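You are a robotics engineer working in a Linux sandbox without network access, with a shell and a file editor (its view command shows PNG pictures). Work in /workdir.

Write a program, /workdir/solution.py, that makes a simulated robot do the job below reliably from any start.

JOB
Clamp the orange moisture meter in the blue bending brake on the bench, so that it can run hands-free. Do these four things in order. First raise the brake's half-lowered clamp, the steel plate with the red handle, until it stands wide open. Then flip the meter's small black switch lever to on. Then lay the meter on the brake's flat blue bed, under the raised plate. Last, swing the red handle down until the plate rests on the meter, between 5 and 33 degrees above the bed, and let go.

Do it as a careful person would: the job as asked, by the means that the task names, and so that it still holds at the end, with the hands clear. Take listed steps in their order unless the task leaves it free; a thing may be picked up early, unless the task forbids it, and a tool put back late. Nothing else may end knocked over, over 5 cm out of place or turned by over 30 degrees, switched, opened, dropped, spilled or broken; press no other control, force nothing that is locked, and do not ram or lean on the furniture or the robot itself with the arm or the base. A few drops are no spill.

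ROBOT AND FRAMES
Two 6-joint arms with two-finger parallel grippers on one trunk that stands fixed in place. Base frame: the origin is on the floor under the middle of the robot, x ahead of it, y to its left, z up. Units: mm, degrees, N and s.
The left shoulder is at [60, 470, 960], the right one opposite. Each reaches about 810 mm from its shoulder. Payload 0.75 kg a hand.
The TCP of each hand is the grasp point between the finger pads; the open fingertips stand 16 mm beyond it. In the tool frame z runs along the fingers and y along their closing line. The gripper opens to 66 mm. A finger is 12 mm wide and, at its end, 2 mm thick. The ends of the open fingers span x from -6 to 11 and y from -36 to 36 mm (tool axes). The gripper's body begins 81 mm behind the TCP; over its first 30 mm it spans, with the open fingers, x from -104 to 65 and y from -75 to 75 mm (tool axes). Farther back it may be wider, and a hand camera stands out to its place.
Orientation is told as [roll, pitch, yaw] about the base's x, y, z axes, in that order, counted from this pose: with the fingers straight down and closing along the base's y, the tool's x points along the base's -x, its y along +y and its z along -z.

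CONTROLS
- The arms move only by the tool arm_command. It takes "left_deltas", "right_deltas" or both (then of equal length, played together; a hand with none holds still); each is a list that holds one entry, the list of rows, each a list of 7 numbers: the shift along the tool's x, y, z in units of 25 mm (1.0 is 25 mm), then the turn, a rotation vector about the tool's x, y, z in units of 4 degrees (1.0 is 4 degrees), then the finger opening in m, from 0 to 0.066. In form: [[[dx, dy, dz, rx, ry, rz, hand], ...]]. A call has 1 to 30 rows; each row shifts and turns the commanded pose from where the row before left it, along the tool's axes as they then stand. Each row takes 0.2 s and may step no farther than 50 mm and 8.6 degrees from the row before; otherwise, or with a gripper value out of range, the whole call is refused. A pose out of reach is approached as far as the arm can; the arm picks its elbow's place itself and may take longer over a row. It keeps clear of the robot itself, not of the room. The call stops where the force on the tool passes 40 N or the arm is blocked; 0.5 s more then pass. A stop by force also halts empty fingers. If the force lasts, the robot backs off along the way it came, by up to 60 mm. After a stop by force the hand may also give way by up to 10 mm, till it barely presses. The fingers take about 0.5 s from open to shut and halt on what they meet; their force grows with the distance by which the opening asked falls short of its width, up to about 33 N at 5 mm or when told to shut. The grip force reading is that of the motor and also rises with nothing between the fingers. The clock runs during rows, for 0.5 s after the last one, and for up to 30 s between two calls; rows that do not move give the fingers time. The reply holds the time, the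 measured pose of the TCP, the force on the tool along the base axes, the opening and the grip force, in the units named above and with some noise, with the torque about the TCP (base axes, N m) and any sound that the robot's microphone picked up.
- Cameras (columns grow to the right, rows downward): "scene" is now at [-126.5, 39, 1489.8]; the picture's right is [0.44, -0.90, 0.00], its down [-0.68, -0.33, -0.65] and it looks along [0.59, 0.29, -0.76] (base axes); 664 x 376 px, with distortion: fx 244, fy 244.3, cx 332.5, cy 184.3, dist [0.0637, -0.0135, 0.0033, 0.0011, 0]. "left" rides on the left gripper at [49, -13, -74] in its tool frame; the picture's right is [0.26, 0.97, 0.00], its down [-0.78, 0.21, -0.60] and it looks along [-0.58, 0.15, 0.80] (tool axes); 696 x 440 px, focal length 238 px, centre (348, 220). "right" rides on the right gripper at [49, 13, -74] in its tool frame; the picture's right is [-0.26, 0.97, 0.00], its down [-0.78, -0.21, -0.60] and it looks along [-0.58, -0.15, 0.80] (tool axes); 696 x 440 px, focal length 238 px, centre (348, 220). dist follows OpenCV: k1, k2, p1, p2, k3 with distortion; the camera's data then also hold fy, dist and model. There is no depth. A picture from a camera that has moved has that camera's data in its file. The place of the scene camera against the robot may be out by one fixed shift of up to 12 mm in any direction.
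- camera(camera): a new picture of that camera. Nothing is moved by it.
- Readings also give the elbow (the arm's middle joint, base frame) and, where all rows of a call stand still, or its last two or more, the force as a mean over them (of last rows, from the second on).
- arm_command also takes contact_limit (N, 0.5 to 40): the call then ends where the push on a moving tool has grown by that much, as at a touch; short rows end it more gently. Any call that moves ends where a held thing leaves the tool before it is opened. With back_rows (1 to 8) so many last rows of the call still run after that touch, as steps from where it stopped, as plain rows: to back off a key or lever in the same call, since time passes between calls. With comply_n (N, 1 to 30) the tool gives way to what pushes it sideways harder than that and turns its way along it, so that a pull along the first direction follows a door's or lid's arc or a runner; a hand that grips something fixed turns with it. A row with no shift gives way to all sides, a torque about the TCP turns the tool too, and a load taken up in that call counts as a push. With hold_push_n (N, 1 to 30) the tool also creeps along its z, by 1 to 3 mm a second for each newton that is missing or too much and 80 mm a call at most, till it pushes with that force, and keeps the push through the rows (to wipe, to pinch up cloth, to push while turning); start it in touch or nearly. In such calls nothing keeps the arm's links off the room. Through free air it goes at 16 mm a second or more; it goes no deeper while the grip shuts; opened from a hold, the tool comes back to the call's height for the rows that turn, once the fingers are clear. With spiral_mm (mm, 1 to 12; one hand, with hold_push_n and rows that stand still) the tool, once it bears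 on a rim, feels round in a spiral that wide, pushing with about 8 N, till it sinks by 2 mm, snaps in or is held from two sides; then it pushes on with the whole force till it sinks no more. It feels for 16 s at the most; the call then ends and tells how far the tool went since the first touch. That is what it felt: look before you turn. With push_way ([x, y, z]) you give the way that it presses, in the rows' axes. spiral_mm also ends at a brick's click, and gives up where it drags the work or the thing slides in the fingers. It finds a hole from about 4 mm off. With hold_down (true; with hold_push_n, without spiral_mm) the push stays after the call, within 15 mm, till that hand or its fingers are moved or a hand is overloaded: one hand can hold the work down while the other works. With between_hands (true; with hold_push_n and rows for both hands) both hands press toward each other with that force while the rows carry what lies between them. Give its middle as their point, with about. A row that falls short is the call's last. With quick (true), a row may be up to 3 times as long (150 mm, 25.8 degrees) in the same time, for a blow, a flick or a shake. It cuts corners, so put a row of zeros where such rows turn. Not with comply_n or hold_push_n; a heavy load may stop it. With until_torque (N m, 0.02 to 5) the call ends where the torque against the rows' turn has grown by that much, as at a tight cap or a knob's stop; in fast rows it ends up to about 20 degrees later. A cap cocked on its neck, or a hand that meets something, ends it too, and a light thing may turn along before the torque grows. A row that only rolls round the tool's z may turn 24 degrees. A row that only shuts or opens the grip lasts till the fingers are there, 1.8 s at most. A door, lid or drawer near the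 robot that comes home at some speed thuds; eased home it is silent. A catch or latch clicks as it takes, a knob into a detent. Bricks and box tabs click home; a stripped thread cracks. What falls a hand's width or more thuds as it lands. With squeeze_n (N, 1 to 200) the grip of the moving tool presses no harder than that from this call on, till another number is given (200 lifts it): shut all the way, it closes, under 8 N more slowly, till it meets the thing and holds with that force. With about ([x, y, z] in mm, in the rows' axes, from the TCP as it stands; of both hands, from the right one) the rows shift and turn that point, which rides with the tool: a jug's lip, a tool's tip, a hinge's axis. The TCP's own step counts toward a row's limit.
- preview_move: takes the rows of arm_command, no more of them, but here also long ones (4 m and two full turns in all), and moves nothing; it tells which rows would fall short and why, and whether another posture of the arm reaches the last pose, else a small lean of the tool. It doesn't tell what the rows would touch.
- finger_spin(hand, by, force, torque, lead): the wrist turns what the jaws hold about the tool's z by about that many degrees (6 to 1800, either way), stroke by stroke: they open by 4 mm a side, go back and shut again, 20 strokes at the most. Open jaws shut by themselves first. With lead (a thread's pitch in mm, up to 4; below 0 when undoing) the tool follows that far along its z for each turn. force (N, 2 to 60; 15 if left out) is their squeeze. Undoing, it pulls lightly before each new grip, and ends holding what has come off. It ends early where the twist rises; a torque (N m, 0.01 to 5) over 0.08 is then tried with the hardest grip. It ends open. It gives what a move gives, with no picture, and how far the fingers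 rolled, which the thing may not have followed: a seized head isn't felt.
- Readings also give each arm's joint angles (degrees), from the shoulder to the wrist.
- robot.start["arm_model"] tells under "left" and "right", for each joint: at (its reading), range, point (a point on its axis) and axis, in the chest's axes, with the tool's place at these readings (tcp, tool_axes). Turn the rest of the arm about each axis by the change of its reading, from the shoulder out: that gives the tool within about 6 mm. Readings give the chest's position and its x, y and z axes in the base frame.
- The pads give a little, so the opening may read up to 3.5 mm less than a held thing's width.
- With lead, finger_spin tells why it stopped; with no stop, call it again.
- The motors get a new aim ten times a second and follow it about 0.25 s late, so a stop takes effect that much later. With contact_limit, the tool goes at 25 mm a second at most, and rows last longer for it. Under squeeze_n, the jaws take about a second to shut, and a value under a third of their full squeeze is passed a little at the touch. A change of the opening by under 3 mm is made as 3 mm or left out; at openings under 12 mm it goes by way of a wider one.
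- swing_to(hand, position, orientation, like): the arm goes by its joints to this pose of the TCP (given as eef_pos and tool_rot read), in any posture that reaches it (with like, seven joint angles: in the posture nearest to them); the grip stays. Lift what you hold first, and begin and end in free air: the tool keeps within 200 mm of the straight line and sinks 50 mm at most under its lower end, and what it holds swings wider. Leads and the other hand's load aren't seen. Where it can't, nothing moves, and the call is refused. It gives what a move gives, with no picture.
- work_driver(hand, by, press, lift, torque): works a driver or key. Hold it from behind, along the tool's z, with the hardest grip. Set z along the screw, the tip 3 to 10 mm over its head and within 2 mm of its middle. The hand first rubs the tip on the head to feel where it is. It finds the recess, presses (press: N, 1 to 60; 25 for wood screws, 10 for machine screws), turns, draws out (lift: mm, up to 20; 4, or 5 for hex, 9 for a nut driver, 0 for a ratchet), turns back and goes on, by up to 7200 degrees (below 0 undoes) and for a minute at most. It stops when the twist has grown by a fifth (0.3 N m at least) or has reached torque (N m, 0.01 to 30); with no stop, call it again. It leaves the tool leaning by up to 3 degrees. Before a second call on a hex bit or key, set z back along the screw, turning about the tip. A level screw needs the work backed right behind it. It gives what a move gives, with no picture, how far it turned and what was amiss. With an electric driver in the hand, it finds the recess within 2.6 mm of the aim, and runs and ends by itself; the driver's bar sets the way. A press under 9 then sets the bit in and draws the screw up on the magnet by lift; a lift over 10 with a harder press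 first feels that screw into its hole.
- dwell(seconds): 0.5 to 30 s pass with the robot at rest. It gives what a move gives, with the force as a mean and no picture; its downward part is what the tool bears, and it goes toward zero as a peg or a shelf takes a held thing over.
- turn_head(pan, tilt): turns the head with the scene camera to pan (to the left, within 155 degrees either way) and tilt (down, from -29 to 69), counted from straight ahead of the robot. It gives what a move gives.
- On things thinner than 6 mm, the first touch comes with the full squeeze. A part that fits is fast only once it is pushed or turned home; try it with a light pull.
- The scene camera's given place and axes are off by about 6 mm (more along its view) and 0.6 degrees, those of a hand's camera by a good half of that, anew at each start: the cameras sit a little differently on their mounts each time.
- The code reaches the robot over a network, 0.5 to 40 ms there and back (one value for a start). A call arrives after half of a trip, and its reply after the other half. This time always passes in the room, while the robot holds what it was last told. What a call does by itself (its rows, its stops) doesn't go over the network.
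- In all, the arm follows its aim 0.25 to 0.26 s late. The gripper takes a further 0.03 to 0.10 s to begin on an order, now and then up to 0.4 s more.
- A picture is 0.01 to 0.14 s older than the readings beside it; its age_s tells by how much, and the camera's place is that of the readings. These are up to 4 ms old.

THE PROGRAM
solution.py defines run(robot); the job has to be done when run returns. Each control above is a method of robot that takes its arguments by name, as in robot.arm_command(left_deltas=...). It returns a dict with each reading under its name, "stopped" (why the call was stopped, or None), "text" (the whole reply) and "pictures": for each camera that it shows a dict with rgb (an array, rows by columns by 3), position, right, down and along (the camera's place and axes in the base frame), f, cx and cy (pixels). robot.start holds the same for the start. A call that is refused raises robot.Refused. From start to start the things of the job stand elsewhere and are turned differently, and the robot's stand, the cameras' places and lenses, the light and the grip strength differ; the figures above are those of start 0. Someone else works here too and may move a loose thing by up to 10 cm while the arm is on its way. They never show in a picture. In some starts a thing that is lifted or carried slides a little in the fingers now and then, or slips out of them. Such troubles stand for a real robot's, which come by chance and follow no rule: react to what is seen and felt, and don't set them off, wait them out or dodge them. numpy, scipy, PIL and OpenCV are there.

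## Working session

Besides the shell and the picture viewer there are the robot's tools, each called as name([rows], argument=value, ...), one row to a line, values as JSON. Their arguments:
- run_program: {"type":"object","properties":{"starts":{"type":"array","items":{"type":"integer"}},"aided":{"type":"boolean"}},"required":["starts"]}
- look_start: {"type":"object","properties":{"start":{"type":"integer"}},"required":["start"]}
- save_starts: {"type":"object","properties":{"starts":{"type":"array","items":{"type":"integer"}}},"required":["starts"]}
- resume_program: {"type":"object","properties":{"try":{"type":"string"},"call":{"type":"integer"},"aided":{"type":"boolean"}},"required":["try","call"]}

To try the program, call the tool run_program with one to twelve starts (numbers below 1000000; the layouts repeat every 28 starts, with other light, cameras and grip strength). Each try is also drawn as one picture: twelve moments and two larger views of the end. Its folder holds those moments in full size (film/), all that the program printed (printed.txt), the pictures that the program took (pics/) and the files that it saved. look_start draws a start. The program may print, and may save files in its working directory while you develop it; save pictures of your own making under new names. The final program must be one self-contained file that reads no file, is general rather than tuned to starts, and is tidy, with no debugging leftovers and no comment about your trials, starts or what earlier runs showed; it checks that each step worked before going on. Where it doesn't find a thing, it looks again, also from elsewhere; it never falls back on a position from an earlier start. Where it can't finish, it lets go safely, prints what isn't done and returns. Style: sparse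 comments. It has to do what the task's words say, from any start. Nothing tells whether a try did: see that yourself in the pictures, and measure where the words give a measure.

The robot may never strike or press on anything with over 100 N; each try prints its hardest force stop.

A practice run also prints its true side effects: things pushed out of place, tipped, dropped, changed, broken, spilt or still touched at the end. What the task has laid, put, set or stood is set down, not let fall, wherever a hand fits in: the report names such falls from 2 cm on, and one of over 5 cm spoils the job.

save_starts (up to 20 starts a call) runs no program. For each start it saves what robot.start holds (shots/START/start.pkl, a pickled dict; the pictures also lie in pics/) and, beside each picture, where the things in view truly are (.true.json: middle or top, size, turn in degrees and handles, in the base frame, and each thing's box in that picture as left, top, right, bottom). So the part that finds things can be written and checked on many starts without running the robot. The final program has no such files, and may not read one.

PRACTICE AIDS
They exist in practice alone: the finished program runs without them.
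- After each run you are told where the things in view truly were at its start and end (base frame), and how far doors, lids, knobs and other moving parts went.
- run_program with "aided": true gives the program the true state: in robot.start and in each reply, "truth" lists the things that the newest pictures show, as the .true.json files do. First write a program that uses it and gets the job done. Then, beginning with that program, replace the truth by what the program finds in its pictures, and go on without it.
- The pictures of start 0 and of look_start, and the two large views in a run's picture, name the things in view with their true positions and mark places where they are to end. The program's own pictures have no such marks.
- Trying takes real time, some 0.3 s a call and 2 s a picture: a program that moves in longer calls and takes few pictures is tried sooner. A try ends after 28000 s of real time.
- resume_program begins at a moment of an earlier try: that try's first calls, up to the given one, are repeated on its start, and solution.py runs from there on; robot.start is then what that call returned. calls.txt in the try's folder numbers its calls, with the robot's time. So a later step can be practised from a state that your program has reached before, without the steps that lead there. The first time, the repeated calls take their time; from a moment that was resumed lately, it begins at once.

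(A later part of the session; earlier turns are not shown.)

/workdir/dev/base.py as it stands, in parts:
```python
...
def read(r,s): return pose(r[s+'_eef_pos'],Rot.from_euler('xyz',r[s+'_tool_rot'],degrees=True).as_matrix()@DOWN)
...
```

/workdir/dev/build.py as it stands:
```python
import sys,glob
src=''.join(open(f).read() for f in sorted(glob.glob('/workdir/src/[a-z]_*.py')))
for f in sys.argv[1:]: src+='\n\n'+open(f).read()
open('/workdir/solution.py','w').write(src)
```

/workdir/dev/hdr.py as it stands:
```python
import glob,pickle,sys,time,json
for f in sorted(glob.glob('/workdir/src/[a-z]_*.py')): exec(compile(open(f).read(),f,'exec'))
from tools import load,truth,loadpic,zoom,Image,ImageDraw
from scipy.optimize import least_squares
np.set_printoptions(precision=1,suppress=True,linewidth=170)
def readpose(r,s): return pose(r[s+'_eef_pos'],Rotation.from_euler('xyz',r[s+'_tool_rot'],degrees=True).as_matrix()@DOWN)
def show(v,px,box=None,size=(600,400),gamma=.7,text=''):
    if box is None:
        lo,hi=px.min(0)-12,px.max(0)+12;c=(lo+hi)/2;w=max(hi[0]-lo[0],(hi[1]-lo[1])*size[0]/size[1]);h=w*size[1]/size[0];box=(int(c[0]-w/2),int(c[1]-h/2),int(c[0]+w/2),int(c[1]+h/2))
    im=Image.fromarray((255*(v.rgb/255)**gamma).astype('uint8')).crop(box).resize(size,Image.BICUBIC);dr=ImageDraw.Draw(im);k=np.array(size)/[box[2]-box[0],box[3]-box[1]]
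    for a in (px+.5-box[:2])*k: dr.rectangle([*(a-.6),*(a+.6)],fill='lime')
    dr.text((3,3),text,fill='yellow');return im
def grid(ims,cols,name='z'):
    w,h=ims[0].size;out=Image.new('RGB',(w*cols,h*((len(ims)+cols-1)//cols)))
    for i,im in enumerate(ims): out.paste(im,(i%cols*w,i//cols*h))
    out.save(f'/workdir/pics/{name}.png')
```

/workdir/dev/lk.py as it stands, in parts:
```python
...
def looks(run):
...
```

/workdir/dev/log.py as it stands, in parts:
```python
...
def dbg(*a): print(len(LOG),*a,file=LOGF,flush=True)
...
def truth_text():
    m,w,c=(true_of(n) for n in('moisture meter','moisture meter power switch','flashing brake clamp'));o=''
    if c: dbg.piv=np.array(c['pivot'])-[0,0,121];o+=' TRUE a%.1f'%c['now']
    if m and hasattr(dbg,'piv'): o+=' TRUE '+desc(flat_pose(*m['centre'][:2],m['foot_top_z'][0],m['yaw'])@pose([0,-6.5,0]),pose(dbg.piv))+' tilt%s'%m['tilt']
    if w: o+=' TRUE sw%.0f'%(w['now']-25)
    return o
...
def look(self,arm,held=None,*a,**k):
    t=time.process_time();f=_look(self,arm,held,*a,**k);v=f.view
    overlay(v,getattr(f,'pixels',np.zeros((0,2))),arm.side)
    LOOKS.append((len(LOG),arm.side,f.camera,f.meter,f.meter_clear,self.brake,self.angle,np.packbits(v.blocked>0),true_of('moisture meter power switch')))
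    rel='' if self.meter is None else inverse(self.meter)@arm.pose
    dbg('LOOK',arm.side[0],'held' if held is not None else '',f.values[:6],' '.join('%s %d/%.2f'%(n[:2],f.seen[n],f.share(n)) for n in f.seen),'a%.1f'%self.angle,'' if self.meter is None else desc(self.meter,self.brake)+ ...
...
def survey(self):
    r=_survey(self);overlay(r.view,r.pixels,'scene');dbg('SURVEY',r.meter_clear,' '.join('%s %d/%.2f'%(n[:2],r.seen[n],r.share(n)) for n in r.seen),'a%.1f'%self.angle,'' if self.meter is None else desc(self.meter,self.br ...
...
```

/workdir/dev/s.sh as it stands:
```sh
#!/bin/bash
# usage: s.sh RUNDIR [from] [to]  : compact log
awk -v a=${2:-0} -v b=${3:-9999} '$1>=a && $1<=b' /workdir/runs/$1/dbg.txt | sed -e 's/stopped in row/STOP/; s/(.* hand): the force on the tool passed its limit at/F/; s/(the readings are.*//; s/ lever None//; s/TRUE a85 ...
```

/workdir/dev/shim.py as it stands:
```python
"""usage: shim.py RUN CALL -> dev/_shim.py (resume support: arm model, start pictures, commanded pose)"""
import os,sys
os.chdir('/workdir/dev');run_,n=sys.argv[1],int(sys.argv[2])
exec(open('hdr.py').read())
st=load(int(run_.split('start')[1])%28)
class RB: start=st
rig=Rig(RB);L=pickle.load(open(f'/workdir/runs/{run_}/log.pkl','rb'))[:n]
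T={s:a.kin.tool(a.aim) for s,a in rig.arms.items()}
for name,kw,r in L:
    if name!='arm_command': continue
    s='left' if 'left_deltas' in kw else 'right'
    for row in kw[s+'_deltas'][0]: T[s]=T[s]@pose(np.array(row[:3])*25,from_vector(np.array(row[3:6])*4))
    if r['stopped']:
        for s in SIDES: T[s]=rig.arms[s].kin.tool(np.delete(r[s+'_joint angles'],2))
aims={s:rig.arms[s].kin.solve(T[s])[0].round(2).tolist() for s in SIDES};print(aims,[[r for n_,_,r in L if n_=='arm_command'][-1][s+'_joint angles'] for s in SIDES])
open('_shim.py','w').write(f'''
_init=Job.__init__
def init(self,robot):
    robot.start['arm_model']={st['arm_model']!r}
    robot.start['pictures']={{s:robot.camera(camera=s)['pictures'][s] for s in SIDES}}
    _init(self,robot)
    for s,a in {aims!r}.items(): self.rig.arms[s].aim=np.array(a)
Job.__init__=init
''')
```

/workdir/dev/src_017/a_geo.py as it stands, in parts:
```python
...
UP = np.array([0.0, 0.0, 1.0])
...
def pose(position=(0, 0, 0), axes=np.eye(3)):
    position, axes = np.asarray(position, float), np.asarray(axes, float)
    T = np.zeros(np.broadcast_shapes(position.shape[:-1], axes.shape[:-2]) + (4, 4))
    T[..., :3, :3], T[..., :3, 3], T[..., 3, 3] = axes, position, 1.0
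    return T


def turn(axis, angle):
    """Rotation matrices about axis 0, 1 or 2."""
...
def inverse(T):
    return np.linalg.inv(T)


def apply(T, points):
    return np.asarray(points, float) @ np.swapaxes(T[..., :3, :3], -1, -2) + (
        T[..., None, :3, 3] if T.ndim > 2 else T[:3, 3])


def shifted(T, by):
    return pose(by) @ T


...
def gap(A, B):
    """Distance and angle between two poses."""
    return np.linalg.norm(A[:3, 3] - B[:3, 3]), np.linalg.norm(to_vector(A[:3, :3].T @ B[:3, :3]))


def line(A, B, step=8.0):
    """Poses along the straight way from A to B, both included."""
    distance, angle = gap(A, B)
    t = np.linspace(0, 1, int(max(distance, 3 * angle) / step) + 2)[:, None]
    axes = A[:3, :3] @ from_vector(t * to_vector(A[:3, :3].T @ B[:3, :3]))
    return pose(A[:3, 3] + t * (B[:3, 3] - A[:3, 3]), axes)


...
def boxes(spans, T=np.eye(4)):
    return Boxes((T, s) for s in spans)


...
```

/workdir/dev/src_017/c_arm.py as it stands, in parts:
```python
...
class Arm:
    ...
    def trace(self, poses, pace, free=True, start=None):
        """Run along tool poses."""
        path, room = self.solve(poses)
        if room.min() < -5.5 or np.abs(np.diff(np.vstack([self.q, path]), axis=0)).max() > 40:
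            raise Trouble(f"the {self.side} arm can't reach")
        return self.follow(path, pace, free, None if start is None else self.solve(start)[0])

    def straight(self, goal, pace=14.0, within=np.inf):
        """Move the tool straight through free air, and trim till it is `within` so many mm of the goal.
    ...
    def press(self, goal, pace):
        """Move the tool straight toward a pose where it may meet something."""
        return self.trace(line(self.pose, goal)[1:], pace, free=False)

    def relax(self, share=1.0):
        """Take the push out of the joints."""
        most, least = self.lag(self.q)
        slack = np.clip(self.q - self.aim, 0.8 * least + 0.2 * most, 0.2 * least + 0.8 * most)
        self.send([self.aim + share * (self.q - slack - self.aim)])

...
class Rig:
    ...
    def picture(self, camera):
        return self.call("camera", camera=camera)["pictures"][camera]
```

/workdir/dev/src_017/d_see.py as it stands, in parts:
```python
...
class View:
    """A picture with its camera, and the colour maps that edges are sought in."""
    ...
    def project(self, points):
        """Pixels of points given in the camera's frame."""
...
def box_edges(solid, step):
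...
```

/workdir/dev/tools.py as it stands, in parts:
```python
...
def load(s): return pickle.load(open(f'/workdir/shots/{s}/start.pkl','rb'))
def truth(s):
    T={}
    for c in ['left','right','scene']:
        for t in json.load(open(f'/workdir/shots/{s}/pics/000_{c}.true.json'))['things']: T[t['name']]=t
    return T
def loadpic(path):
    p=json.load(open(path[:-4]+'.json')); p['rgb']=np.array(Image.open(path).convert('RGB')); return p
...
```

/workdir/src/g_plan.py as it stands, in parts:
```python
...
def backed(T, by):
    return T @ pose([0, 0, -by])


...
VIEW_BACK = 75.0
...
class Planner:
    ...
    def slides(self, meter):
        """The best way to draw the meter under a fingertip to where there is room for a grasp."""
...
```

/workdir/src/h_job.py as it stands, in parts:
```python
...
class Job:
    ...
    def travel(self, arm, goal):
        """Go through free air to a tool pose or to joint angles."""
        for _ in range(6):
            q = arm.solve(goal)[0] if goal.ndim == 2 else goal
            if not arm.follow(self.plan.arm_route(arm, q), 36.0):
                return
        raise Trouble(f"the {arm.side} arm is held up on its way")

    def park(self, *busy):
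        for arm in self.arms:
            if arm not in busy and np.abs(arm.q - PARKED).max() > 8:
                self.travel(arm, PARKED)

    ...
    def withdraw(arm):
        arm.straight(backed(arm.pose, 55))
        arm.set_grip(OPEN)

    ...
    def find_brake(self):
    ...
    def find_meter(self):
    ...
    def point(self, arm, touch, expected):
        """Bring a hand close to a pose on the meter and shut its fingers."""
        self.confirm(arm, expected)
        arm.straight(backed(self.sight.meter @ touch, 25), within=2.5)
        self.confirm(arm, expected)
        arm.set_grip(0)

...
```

```bash
cd /workdir; n=$(grep -m1 "isn't where" runs/021_start111/dbg.txt | cut -d' ' -f1); dev/s.sh 021_start111 $((n-4)) $((n+48)) | cut -c1-200; ls runs/021_start111/fit_* | tail -32 | xargs -n1 basename | tr '\n' ' '
```

```text
132 l n 30 t 221.8 at [ 180.4 229.2 1191. ] F [ 5 -9 9] o 65.5 
133 l n 9 t 224.1 at [ 206.6 400.9 1149.6] F [ 7 -4 9] o 65.5 
134 r n 30 t 231.0 at [351.2 -46. 982.1] F [-10 -26 -5] o 65.5 
135 r n 4 t 232.3 at [335.2 -16.5 929.8] F [ -7 -28 0] o 65.5 
136 LOOK r [-0.3 -0.1 -0.1 0. -0.1 0. ] be 99/0.57 br 353/0.68 me 98/0.53 di 45/0.71 a85.6 (-139.6,-220.5,0.0|-119.3) tcp [ 23.7 -102.5 71.4] t41 ON TRUE (-140.7,-219.8,0.0|-119.0) tilt0 sw25
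136 !! take Trouble("the meter isn't where it was")
136 !! carry Trouble("the meter isn't where it was")
137 r n 30 t 241.9 at [ 232.6 -392.6 1158.1] F [ 7 6 10] o 65.5 
138 r n 4 t 243.3 at [ 199.1 -410.3 1150.9] F [ 6 5 10] o 65.5 
138 == find_meter
139 SURVEY True be 55/0.75 br 224/0.77 cl 104/0.79 me 22/0.70 di 10/0.80 a85.6 (-138.6,-220.3,0.0|-120.0) TRUE (-140.7,-219.8,0.0|-119.0) tilt0 sw25
139 == slide right g15 t-49 c-1 (-183.6,-235.3,0.0|-120.0)
140 r n 29 t 252.6 at [ 478.7 -113.6 928.4] F [-15 -6 2] o 65.5 
141 LOOK r [ 2.3 -1.1 -0.3 1.1 -4.9 -2. ] be 116/0.83 br 297/0.64 me 100/0.47 di 57/0.84 a85.6 (-141.2,-220.1,0.0|-119.1) tcp [39.5 76.6 68.9] t-44 ON TRUE (-140.7,-219.8,0.0|-119.0) tilt0 sw25
142 r n 6 t 254.5 at [453.5 -76.5 905.7] F [-23 -11 2] o 65.5 
143 LOOK r [ 0.7 -0.7 -1.5 1. 0.6 -0. ] be 114/0.95 br 226/0.60 me 111/0.61 di 68/0.90 a85.6 (-140.3,-220.7,0.0|-119.1) tcp [19.2 34.2 45.1] t-49 ON TRUE (-140.7,-219.8,0.0|-119.0) tilt0 sw25
144 r n 5 t 256.7 at [453.8 -76.1 904.3] F [-11 -6 4] o 0.0 
145 r n 4 t 258.0 at [441.9 -56.8 897.7] F [ 2 -1 5] o 0.0 
146 r n 3 t 259.1 at [444.3 -54.5 897.7] F [-5 -3 13] o 0.0 
147 r n 25 t 264.7 at [402.3 -70.8 892.7] F [12 6 -1] o 0.0 
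148 r n 1 t 265.4 at [402.1 -70.9 892.5] F [-3 -2 -1] o 0.0 
149 r n 3 t 266.5 at [402.5 -70.2 898. ] F [ 7 4 -7] o 0.0 
150 r n 6 t 268.2 at [ 425.9 -112.4 923.8] F [-3 0 -9] o 0.0 
151 r n 5 t 270.6 at [ 425.9 -112.5 924.1] F [-1 -1 0] o 66.1 
152 LOOK r [ 1.9 -0.6 -0. -0.1 0.4 0.5] be 102/0.84 br 226/0.59 me 93/0.36 di 60/0.02 a85.6 (-179.7,-232.8,0.0|-120.4) tcp [32.5 57.3 64.9] t-48 NOMETER TRUE (-140.7,-219.8,0.0|-119.0) tilt0 sw25
152 !! slide Trouble("the meter doesn't lie where it was drawn")
153 r n 26 t 279.1 at [ 204.1 -413.9 1149.3] F [ 6 5 10] o 66.1 
153 == find_meter
154 SURVEY True be 55/0.75 br 224/0.76 cl 104/0.79 me 22/0.68 di 10/0.78 a85.6 (-138.6,-220.0,0.0|-120.1) TRUE (-140.7,-219.8,0.0|-119.0) tilt0 sw25
154 == slide right g15 t-49 c-1 (-183.6,-235.0,0.0|-120.1)
155 r n 30 t 288.4 at [ 477.4 -113.6 928.6] F [-18 -8 3] o 66.1 
156 LOOK r [-1.4 0.5 -0.7 0.3 -0.3 -0.3] be 112/0.86 br 254/0.63 me 94/0.52 di 58/0.87 a85.6 (-140.7,-220.6,0.0|-119.2) tcp [40.2 70.9 68.8] t-48 ON TRUE (-140.7,-219.8,0.0|-119.0) tilt0 sw25
157 r n 5 t 290.1 at [453. -76.2 903.1] F [ 0 -1 5] o 66.1 
158 LOOK r [-0.5 -0. 0.7 -0.1 -0.1 -0.2] be 112/0.94 br 219/0.58 me 112/0.63 di 68/0.89 a85.6 (-140.6,-220.7,0.0|-119.2) tcp [19.1 32.5 44.7] t-49 ON TRUE (-140.7,-219.8,0.0|-119.0) tilt0 sw25
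159 r n 5 t 292.3 at [453.3 -75.5 902. ] F [-4 -2 3] o 0.0 
160 r n 4 t 293.6 at [442.7 -57.1 897.7] F [4 0 6] o 0.0 
161 r n 4 t 294.9 at [442.1 -53.8 897.5] F [-17 -10 13] o 0.0 
162 r n 25 t 300.5 at [400.2 -72.2 888.6] F [15 8 -3] o 0.0 
163 r n 1 t 301.2 at [400.1 -72.2 888.6] F [ 5 4 -3] o 0.0 
164 r n 3 t 302.3 at [402.4 -70.8 895.2] F [-1 -1 -9] o 0.0 
165 r n 6 t 304.0 at [ 425.6 -111.9 924. ] F [-1 1 -8] o 0.0 
166 r n 5 t 306.4 at [ 425.6 -111.9 924.2] F [0 0 0] o 66.1 
167 LOOK r [ 1. -0.3 -0.5 -0.1 0.3 0.3] be 101/0.86 br 224/0.57 me 93/0.33 di 59/0.02 a85.6 (-182.2,-234.3,0.0|-120.3) tcp [29.8 57.2 64.6] t-49 NOMETER TRUE (-140.7,-218.8,0.0|-119.0) tilt0 sw25
167 !! slide Trouble("the meter doesn't lie where it was drawn")
168 r n 27 t 315.0 at [ 204.1 -412.3 1149.1] F [ 9 2 10] o 66.1 
168 == find_meter
169 SURVEY True be 55/0.74 br 224/0.76 cl 104/0.80 me 22/0.70 di 10/0.80 a85.6 (-138.9,-219.4,0.0|-120.0) TRUE (-140.7,-218.8,0.0|-119.0) tilt0 sw25
169 == slide right g15 t-49 c-1 (-183.9,-234.4,0.0|-120.0)
170 r n 30 t 324.4 at [ 478.7 -112.4 927.1] F [-24 -10 1] o 66.1 
171 LOOK r [-1.5 1.2 1.6 -0.5 -0.7 -0.3] be 111/0.88 br 253/0.64 me 95/0.42 di 58/0.84 a85.6 (-141.5,-219.4,0.0|-119.2) tcp [38.6 72.3 69.6] t-47 ON TRUE (-140.7,-218.8,0.0|-119.0) tilt0 sw25
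172 r n 5 t 326.1 at [452.2 -74.2 906.6] F [ 2 -1 4] o 66.1 
173 LOOK r [ 0.8 -1. -0.9 0.5 0.5 0. ] be 111/0.94 br 230/0.61 me 111/0.63 di 68/0.89 a85.6 (-140.5,-219.7,0.0|-119.2) tcp [18.8 32.8 46.6] t-49 ON TRUE (-140.7,-218.8,0.0|-119.0) tilt0 sw25
174 r n 5 t 328.3 at [452.6 -74.8 904.8] F [-2 0 4] o 0.0 
175 r n 4 t 329.6 at [442.3 -56.8 898. ] F [-1 -1 5] o 0.0 
176 r n 3 t 330.7 at [442.7 -53. 897.7] F [-2 -3 12] o 0.0 
177 r n 25 t 336.2 at [401.1 -69.6 892.7] F [12 6 0] o 0.0 
178 r n 1 t 337.0 at [400.3 -70.2 891.7] F [-2 -2 -3] o 0.0 
179 r n 3 t 338.1 at [399.8 -70.6 895.8] F [-1 0 -9] o 0.0 
180 r n 6 t 339.8 at [ 425.1 -111.1 923.5] F [ -1 1 -10] o 0.0 
181 r n 5 t 342.1 at [ 425.2 -111.2 924. ] F [ 0 -1 0] o 66.1 
182 LOOK r [ 0.6 -0.3 -0.6 0.2 0.2 0.2] be 103/0.86 br 225/0.58 me 93/0.34 di 59/0.02 a85.6 (-181.2,-231.7,0.0|-120.0) tcp [32.7 56.4 64.2] t-49 NOMETER TRUE (-140.7,-218.8,0.0|-119.0) tilt0 sw25
182 !! slide Trouble("the meter doesn't lie where it was drawn")
183 r n 27 t 350.8 at [ 202. -412.9 1148.4] F [8 4 9] o 66.1 
183 == find_meter
184 SURVEY True be 55/0.75 br 224/0.77 cl 104/0.79 me 22/0.70 di 10/0.79 a85.6 (-138.7,-219.4,0.0|-120.1) TRUE (-140.7,-218.8,0.0|-119.0) tilt0 sw25
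184 == slide right g15 t-49 c-1 (-183.7,-234.4,0.0|-120.1)
fit_113_left.jpg fit_116_left.jpg fit_119_left.jpg fit_121_left.jpg fit_124_left.jpg fit_126_left.jpg fit_131_left.jpg fit_136_right.jpg fit_139_scene.jpg fit_141_right.jpg fit_143_right.jpg fit_152_right.jpg fit_154_scene.jpg fit_156_right.jpg fit_158_right.jpg fit_167_right.jpg fit_169_scene.jpg fit_171_right.jpg fit_173_right.jpg fit_182_right.jpg fit_184_scene.jpg fit_186_right.jpg fit_188_right.jpg fit_198_right.jpg fit_200_scene.jpg fit_202_right.jpg fit_205_right.jpg fit_214_right.jpg fit_216_scene.jpg fit_218_right.jpg fit_222_right.jpg fit_232_right.jpg 
```

```bash
cd /workdir; python3 dev/shim.py 021_start111 139 && cat > dev/_x.py <<'E'
def do(self):
    self.find_brake();self.sight.survey();self.sight.lit=True
    for depth in (18,26):
        self.find_meter()
        o=list(self.plan.slides(self.sight.meter))
        _,arm,touch,goal=o[0]
        sight, expected = self.sight, self.sight.meter
        self.park(arm)
        self.travel(arm, backed(expected @ touch, VIEW_BACK))
        self.point(arm, touch, expected)
        arm.straight(shifted(sight.meter @ touch, 5 * UP), pace=10, within=2)
        start, end = (shifted(meter @ touch, -depth * UP) for meter in (sight.meter, goal))
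        arm.press(start, 5)
        way=line(start,end,6)
        for a,b in zip(way,way[1:]):
            arm.trace(b[None], 7, False, a);self.rig.picture(arm.side);dbg(truth_text())
        arm.relax()
        arm.straight(shifted(arm.pose, 8 * UP), pace=7)
        self.withdraw(arm)
        sight.look(arm)
        self.park()
        sight.survey()
        if gap(sight.meter,expected)[0]>20: break
Job.do=do
E
python3 dev/build.py dev/log.py dev/_shim.py dev/_x.py && echo built; sed -n 138,140p runs/021_start111/calls.txt
```

```text
{'left': [24.82, -45.9, 109.9, 0.29, 100.1, 0.07], 'right': [24.83, -45.99, 110.0, 0.5, 100.05, 0.18]} [[25.4, -46.3, 0.0, 110.0, 0.1, 99.9, 0.1], [25.5, -45.2, 0.0, 109.6, 0.0, 100.0, 0.3]]
built
138 243.3 s arm_command
139 243.3 s camera
140 252.6 s arm_command
```

resume_program(try="021_start111", call=139, aided=true)

```text
start 111: the program ran to its end; ended at 327 s after 67 calls; force stops 1, the hardest at 40 N; side effects: none; picture: runs/022_start111/film.png
truly, at the start (base frame, mm): flashing brake clamp middle [570.0, 120.0, 1035.0], turned to 35.0 degrees (shut 0.0, open 85.0); moisture meter power switch middle [378.0, 1.0, 904.0], turned to -0.0 degrees (shut 0.0, open 50.0); moisture meter middle [416.0, -13.0, 874.0], turned -110.0 degrees; flashing brake bed top [570.0, 55.0, 960.0], turned 0.0 degrees; emergency light cord middle [565.0, 363.0, 1117.0]; duct fan wheel middle [577.0, 570.0, 960.0], turned to -0.0 degrees (shut 0.0, open 360.0); anchors tilt bin middle [488.0, 217.0, 1321.0], turned to -0.0 degrees (shut 0.0, open 42.0); duct fan power switch middle [580.0, 686.0, 907.0], turned to -0.0 degrees (shut 0.0, open 50.0); barb tees tilt bin middle [612.0, 217.0, 1321.0], turned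 to -0.0 degrees (shut 0.0, open 42.0)
truly, at the end (base frame, mm): flashing brake clamp middle [570.0, 184.0, 1066.0], turned to 85.0 degrees (shut 0.0, open 85.0); moisture meter power switch middle [411.0, -24.0, 904.0], turned to 50.0 degrees (shut 0.0, open 50.0); moisture meter middle [435.0, -38.0, 874.0], turned -119.0 degrees; flashing brake bed top [570.0, 55.0, 960.0], turned 0.0 degrees; emergency light cord middle [565.0, 363.0, 1117.0]; anchors tilt bin middle [488.0, 217.0, 1321.0], turned to -0.0 degrees (shut 0.0, open 42.0)
truly, parts that move: flashing brake clamp turns from 0 (shut) to 85 (open) degrees: 35 at the start, 34.6 to 85 on the way, 85 at the end; moisture meter power switch turns from 0 (shut) to 50 (open) degrees: -0 at the start, -0 to 50 on the way, 50 at the end; duct fan wheel turns from 0 (shut) to 360 (open) degrees: -0 at the start, -0 to -0 on the way, -0 at the end; anchors tilt bin turns from 0 (shut) to 42 (open) degrees: -0 at the start, -0 to -0 on the way, -0 at the end; duct fan power switch turns from 0 (shut) to 50 (open) degrees: -0 at the start, -0 to -0 on the way, -0 at the end; barb tees tilt bin turns from 0 (shut) to 42 (open) degrees: -0 at the start, -0 to -0 on the way, -0 at the end; flashing brake apron lever turns from 0 (shut) to 92 (open) degrees: -0 at the start, -0 to -0 on the way, -0 at the end; clamps tilt bin turns from 0 (shut) to 42 (open) degrees: -0 at the start, -0 to -0 on the way, -0 at the end
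Done: the meter is on, and the plate rests on it at 85 degrees.
```

```bash
cd /workdir; dev/s.sh 022_start111 8 | cut -c1-160
```

```text
8 r n 5 t 260.0 at [455.6 -75.5 902.6] F [-7 -3 3] o 0.0 
9 r n 4 t 261.3 at [444.3 -56. 896.9] F [11 4 6] o 0.0 
10 r n 5 t 262.9 at [446.4 -52.3 896.7] F [-7 -5 18] o 0.0 
11 r n 4 t 264.2 at [443.3 -54.5 896.8] F [19 10 6] o 0.0 
12 TRUE (-140.7,-219.8,0.0|-119.0) tilt0 sw25
13 r n 4 t 265.5 at [437. -56. 896.9] F [20 10 6] o 0.0 
14 TRUE (-140.7,-219.8,0.0|-119.0) tilt0 sw25
15 r n 4 t 266.9 at [431.4 -58.4 897.2] F [19 10 8] o 0.0 
16 TRUE (-140.7,-219.8,0.0|-119.0) tilt0 sw25
17 r n 4 t 268.2 at [426.8 -60. 897. ] F [19 8 8] o 0.0 
18 TRUE (-140.7,-219.8,0.0|-119.0) tilt0 sw25
19 r n 3 t 269.4 at [421.5 -61.6 897.1] F [18 9 9] o 0.0 
20 TRUE (-140.7,-219.8,0.0|-119.0) tilt0 sw25
21 r n 3 t 270.5 at [416.5 -62.9 897. ] F [18 9 8] o 0.0 
22 TRUE (-140.7,-219.8,0.0|-119.0) tilt0 sw25
23 r n 3 t 271.6 at [411.3 -65.9 897.1] F [18 8 9] o 0.0 
24 TRUE (-140.7,-219.8,0.0|-119.0) tilt0 sw25
25 r n 3 t 272.8 at [405.7 -66.5 897.1] F [16 9 9] o 0.0 
26 TRUE (-140.7,-219.8,0.0|-119.0) tilt0 sw25
27 r n 1 t 273.5 at [405.9 -66.2 897.2] F [ 0 -1 4] o 0.0 
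28 r n 3 t 274.6 at [407.1 -65.6 901.3] F [-3 0 -9] o 0.0 
29 r n 6 t 276.3 at [ 429.1 -106.6 930.2] F [ 2 2 -8] o 0.0 
30 r n 5 t 279.1 at [ 429.1 -106.6 930.4] F [-2 -1 0] o 66.1 
31 LOOK r [ 0.4 -0.3 -0.1 -0.2 0.2 0.1] be 104/0.83 br 272/0.60 me 86/0.61 di 34/0.86 a85.5 (-140.3,-220.6,0.0|-119.4) tcp [58.4 25.6 71.7] t-47 TRUE (-140.7,-2
32 r n 26 t 285.1 at [ 205.1 -411. 1148.5] F [ 6 4 10] o 66.1 
33 SURVEY True be 55/0.75 br 225/0.77 cl 104/0.80 me 22/0.70 di 10/0.79 a85.6 (-138.7,-220.2,0.0|-120.0) TRUE (-140.7,-219.8,0.0|-119.0) tilt0 sw25
33 == find_meter
34 SURVEY True be 55/0.75 br 225/0.76 cl 104/0.79 me 22/0.70 di 10/0.78 a85.5 (-138.5,-220.4,0.0|-119.9) TRUE (-140.7,-219.8,0.0|-119.0) tilt0 sw25
35 r n 30 t 297.2 at [ 480.5 -113.9 927.4] F [-24 -10 3] o 66.1 
36 LOOK r [-1.6 0.6 0.4 -0.3 -0.6 -0.2] be 109/0.89 br 250/0.66 me 96/0.47 di 58/0.86 a85.5 (-141.2,-220.1,0.0|-119.1) tcp [40.2 72.7 69.3] t-47 ON TRUE (-140.7
37 r n 5 t 299.1 at [456.5 -73.8 905. ] F [3 0 4] o 66.1 
38 r n 2 t 300.0 at [453.6 -75.2 902.3] F [-13 -6 3] o 66.1 
39 LOOK r [ 1.3 -0.5 -0.7 0.5 0.5 0.1] be 112/0.95 br 220/0.60 me 113/0.62 di 68/0.91 a85.5 (-140.4,-220.7,0.0|-119.2) tcp [18.8 32.5 43.1] t-50 ON TRUE (-140.7
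40 r n 5 t 302.1 at [454.8 -76.5 901.4] F [-16 -7 2] o 0.0 
41 r n 4 t 303.5 at [445.7 -57.7 896.9] F [19 9 -4] o 0.0 
42 r n 7 t 305.4 at [447.6 -49.9 896.6] F [ 8 3 21] o 0.0 
43 r n 4 t 306.7 at [442.4 -52.1 896.4] F [19 10 12] o 0.0 
44 TRUE (-140.7,-219.8,0.0|-119.0) tilt0 sw25
45 r n 4 t 308.0 at [437.6 -54.7 896.5] F [19 10 12] o 0.0 
46 TRUE (-140.7,-219.8,0.0|-119.0) tilt0 sw25
47 r n 4 t 309.4 at [432.5 -56. 896.4] F [18 10 13] o 0.0 
48 TRUE (-140.7,-219.8,0.0|-119.0) tilt0 sw25
49 r n 4 t 310.7 at [427.5 -58.1 896.5] F [18 8 13] o 0.0 
50 TRUE (-140.7,-219.8,0.0|-119.0) tilt0 sw25
51 r n 3 t 311.9 at [422.5 -59.3 896.5] F [17 9 13] o 0.0 
52 TRUE (-140.7,-219.8,0.0|-119.0) tilt0 sw25
53 r n 3 t 313.0 at [416.5 -61.5 896.9] F [16 9 13] o 0.0 
54 TRUE (-140.7,-219.8,0.0|-119.0) tilt0 sw25
55 r n 3 t 314.1 at [411.6 -62.7 896.6] F [16 8 13] o 0.0 
56 TRUE (-140.7,-219.8,0.0|-119.0) tilt0 sw25
57 r n 3 t 315.3 at [406.7 -65.1 896.8] F [16 8 13] o 0.0 
58 TRUE (-140.7,-219.8,0.0|-119.0) tilt0 sw25
59 r n 1 t 316.0 at [407.7 -63.8 896.6] F [13 7 5] o 0.0 
60 r n 3 t 317.1 at [409.5 -62. 904. ] F [ 4 2 -8] o 0.0 
61 r n 6 t 318.9 at [ 430.7 -105.2 929.9] F [-2 0 -9] o 0.0 
62 r n 5 t 321.2 at [ 430.7 -105.2 930.2] F [-3 -1 0] o 66.1 
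63 LOOK r [ 0. -0.3 0.1 -0.3 -0.1 0.1] be 106/0.83 br 283/0.59 me 83/0.64 di 32/0.88 a85.5 (-140.6,-220.6,0.0|-119.4) tcp [56.4 26.3 71.7] t-47 TRUE (-140.7,-21
64 r n 26 t 327.1 at [ 203.9 -409.9 1148. ] F [7 1 9] o 66.1 
65 SURVEY True be 55/0.74 br 225/0.77 cl 104/0.80 me 22/0.69 di 10/0.80 a85.5 (-138.7,-220.4,0.0|-120.0) TRUE (-140.7,-219.8,0.0|-119.0) tilt0 sw25
```

```bash
cd /workdir/dev; python3 - <<'E'
exec(open('hdr.py').read())
for s in (1,18,26):
    T=truth(s);print({k:v for k,v in T['moisture meter power switch'].items() if k!='box'});print({k:v for k,v in T['moisture meter'].items() if k!='box'})
from tools import *
L=pickle.load(open('/workdir/runs/021_start111/looks.pkl','rb'))
calls=[l[0] for l in L];print([c for c in calls if c>100])
import os
fs=sorted(f for f in os.listdir('/workdir/runs/021_start111/pics') if f.endswith('png'));print(fs[-32:])
E
grep -n "def loadpic" -A8 tools.py
```

```text
{'name': 'moisture meter power switch', 'centre': [376.0, -76.0, 904.0], 'handles': [[375.0, -79.0, 912.0]], 'moves': 'turns', 'axis': [-0.86, 0.51, 0.0], 'pivot': [380.0, -70.0, 890.0], 'now': -0.0, 'shut_open': [0.0, 50.0]}
{'name': 'moisture meter', 'centre': [397.0, -40.0, 874.0], 'size': [56.0, 143.0, 28.0], 'yaw': -31.0, 'tilt': 0, 'foot_top_z': [860.0, 888.0]}
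{'name': 'moisture meter power switch', 'centre': [397.0, -89.0, 904.0], 'handles': [[396.0, -93.0, 912.0]], 'moves': 'turns', 'axis': [-0.99, 0.13, 0.0], 'pivot': [397.0, -83.0, 890.0], 'now': -0.0, 'shut_open': [0.0, 50.0]}
{'name': 'moisture meter', 'centre': [402.0, -49.0, 874.0], 'size': [56.0, 143.0, 28.0], 'yaw': -7.0, 'tilt': 0, 'foot_top_z': [860.0, 888.0]}
{'name': 'moisture meter power switch', 'centre': [349.0, 29.0, 904.0], 'handles': [[349.0, 25.0, 912.0]], 'moves': 'turns', 'axis': [-1.0, 0.05, 0.0], 'pivot': [350.0, 35.0, 890.0], 'now': -0.0, 'shut_open': [0.0, 50.0]}
{'name': 'moisture meter', 'centre': [351.0, 69.0, 874.0], 'size': [56.0, 143.0, 28.0], 'yaw': -3.0, 'tilt': 0, 'foot_top_z': [860.0, 888.0]}
[102, 104, 109, 113, 116, 119, 121, 124, 126, 131, 136, 141, 143, 152, 156, 158, 167, 171, 173, 182, 186, 188, 198, 202, 205, 214, 218, 222, 232]
['135_left.png', '139_left.png', '142_left.png', '144_left.png', '147_left.png', '150_left.png', '155_left.png', '161_right.png', '165_scene.png', '167_right.png', '169_right.png', '180_right.png', '182_scene.png', '184_right.png', '186_right.png', '196_right.png', '199_scene.png', '201_right.png', '203_right.png', '213_right.png', '215_scene.png', '217_right.png', '219_right.png', '230_right.png', '232_scene.png', '234_right.png', '237_right.png', '247_right.png', '249_scene.png', '251_right.png', '255_right.png', '266_right.png']
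9:def loadpic(path):
10-    p=json.load(open(path[:-4]+'.json')); p['rgb']=np.array(Image.open(path).convert('RGB')); return p
11-def KD(p): return np.array([[p['f'],0,p['cx']],[0,p.get('fy',p['f']),p['cy']],[0,0,1.]]), np.array(p.get('dist',[0]*5),float)
12-def RC(p): return np.array([p['right'],p['down'],p['along']],float).T, np.array(p['position'],float)
13-def proj(p,X):
14-    R,c=RC(p);K,D=KD(p);X=(np.atleast_2d(np.array(X,float))-c)@R
15-    return cv2.projectPoints(X,np.zeros(3),np.zeros(3),K,D)[0][:,0]
16-def ray(p,uv):
17-    R,c=RC(p);K,D=KD(p);n=cv2.undistortPoints(np.array(uv,float).reshape(-1,1,2),K,D)[:,0]
```

```bash
cd /workdir/dev; cat > lv.py <<'E'
exec(open('hdr.py').read())
import os
run='/workdir/runs/021_start111';L=pickle.load(open(run+'/looks.pkl','rb'))
fs=sorted(f for f in os.listdir(run+'/pics') if f.endswith('png') and 'scene' not in f and not f.startswith('000'));assert len(fs)==len(L)
ims=[]
for l,f in zip(L,fs):
    if l[0] not in(102,113,116,136,141,143): continue
    v=View(loadpic(run+'/pics/'+f));on=l[8]['now']>25
    F=l[3]@pose([0,-27.7,30],turn(0,-25 if on else 25))
    pts=box_edges(boxes([(-7,7,-5,5,0,30)]),2.5)[:,0]
    px=v.project(apply(inverse(l[2])@F,pts));ims.append(show(v,px,size=(450,400),gamma=.6,text=f'{l[0]} {on}'))
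grid(ims,3)
E
python3 lv.py
```

```text
(no output)
```

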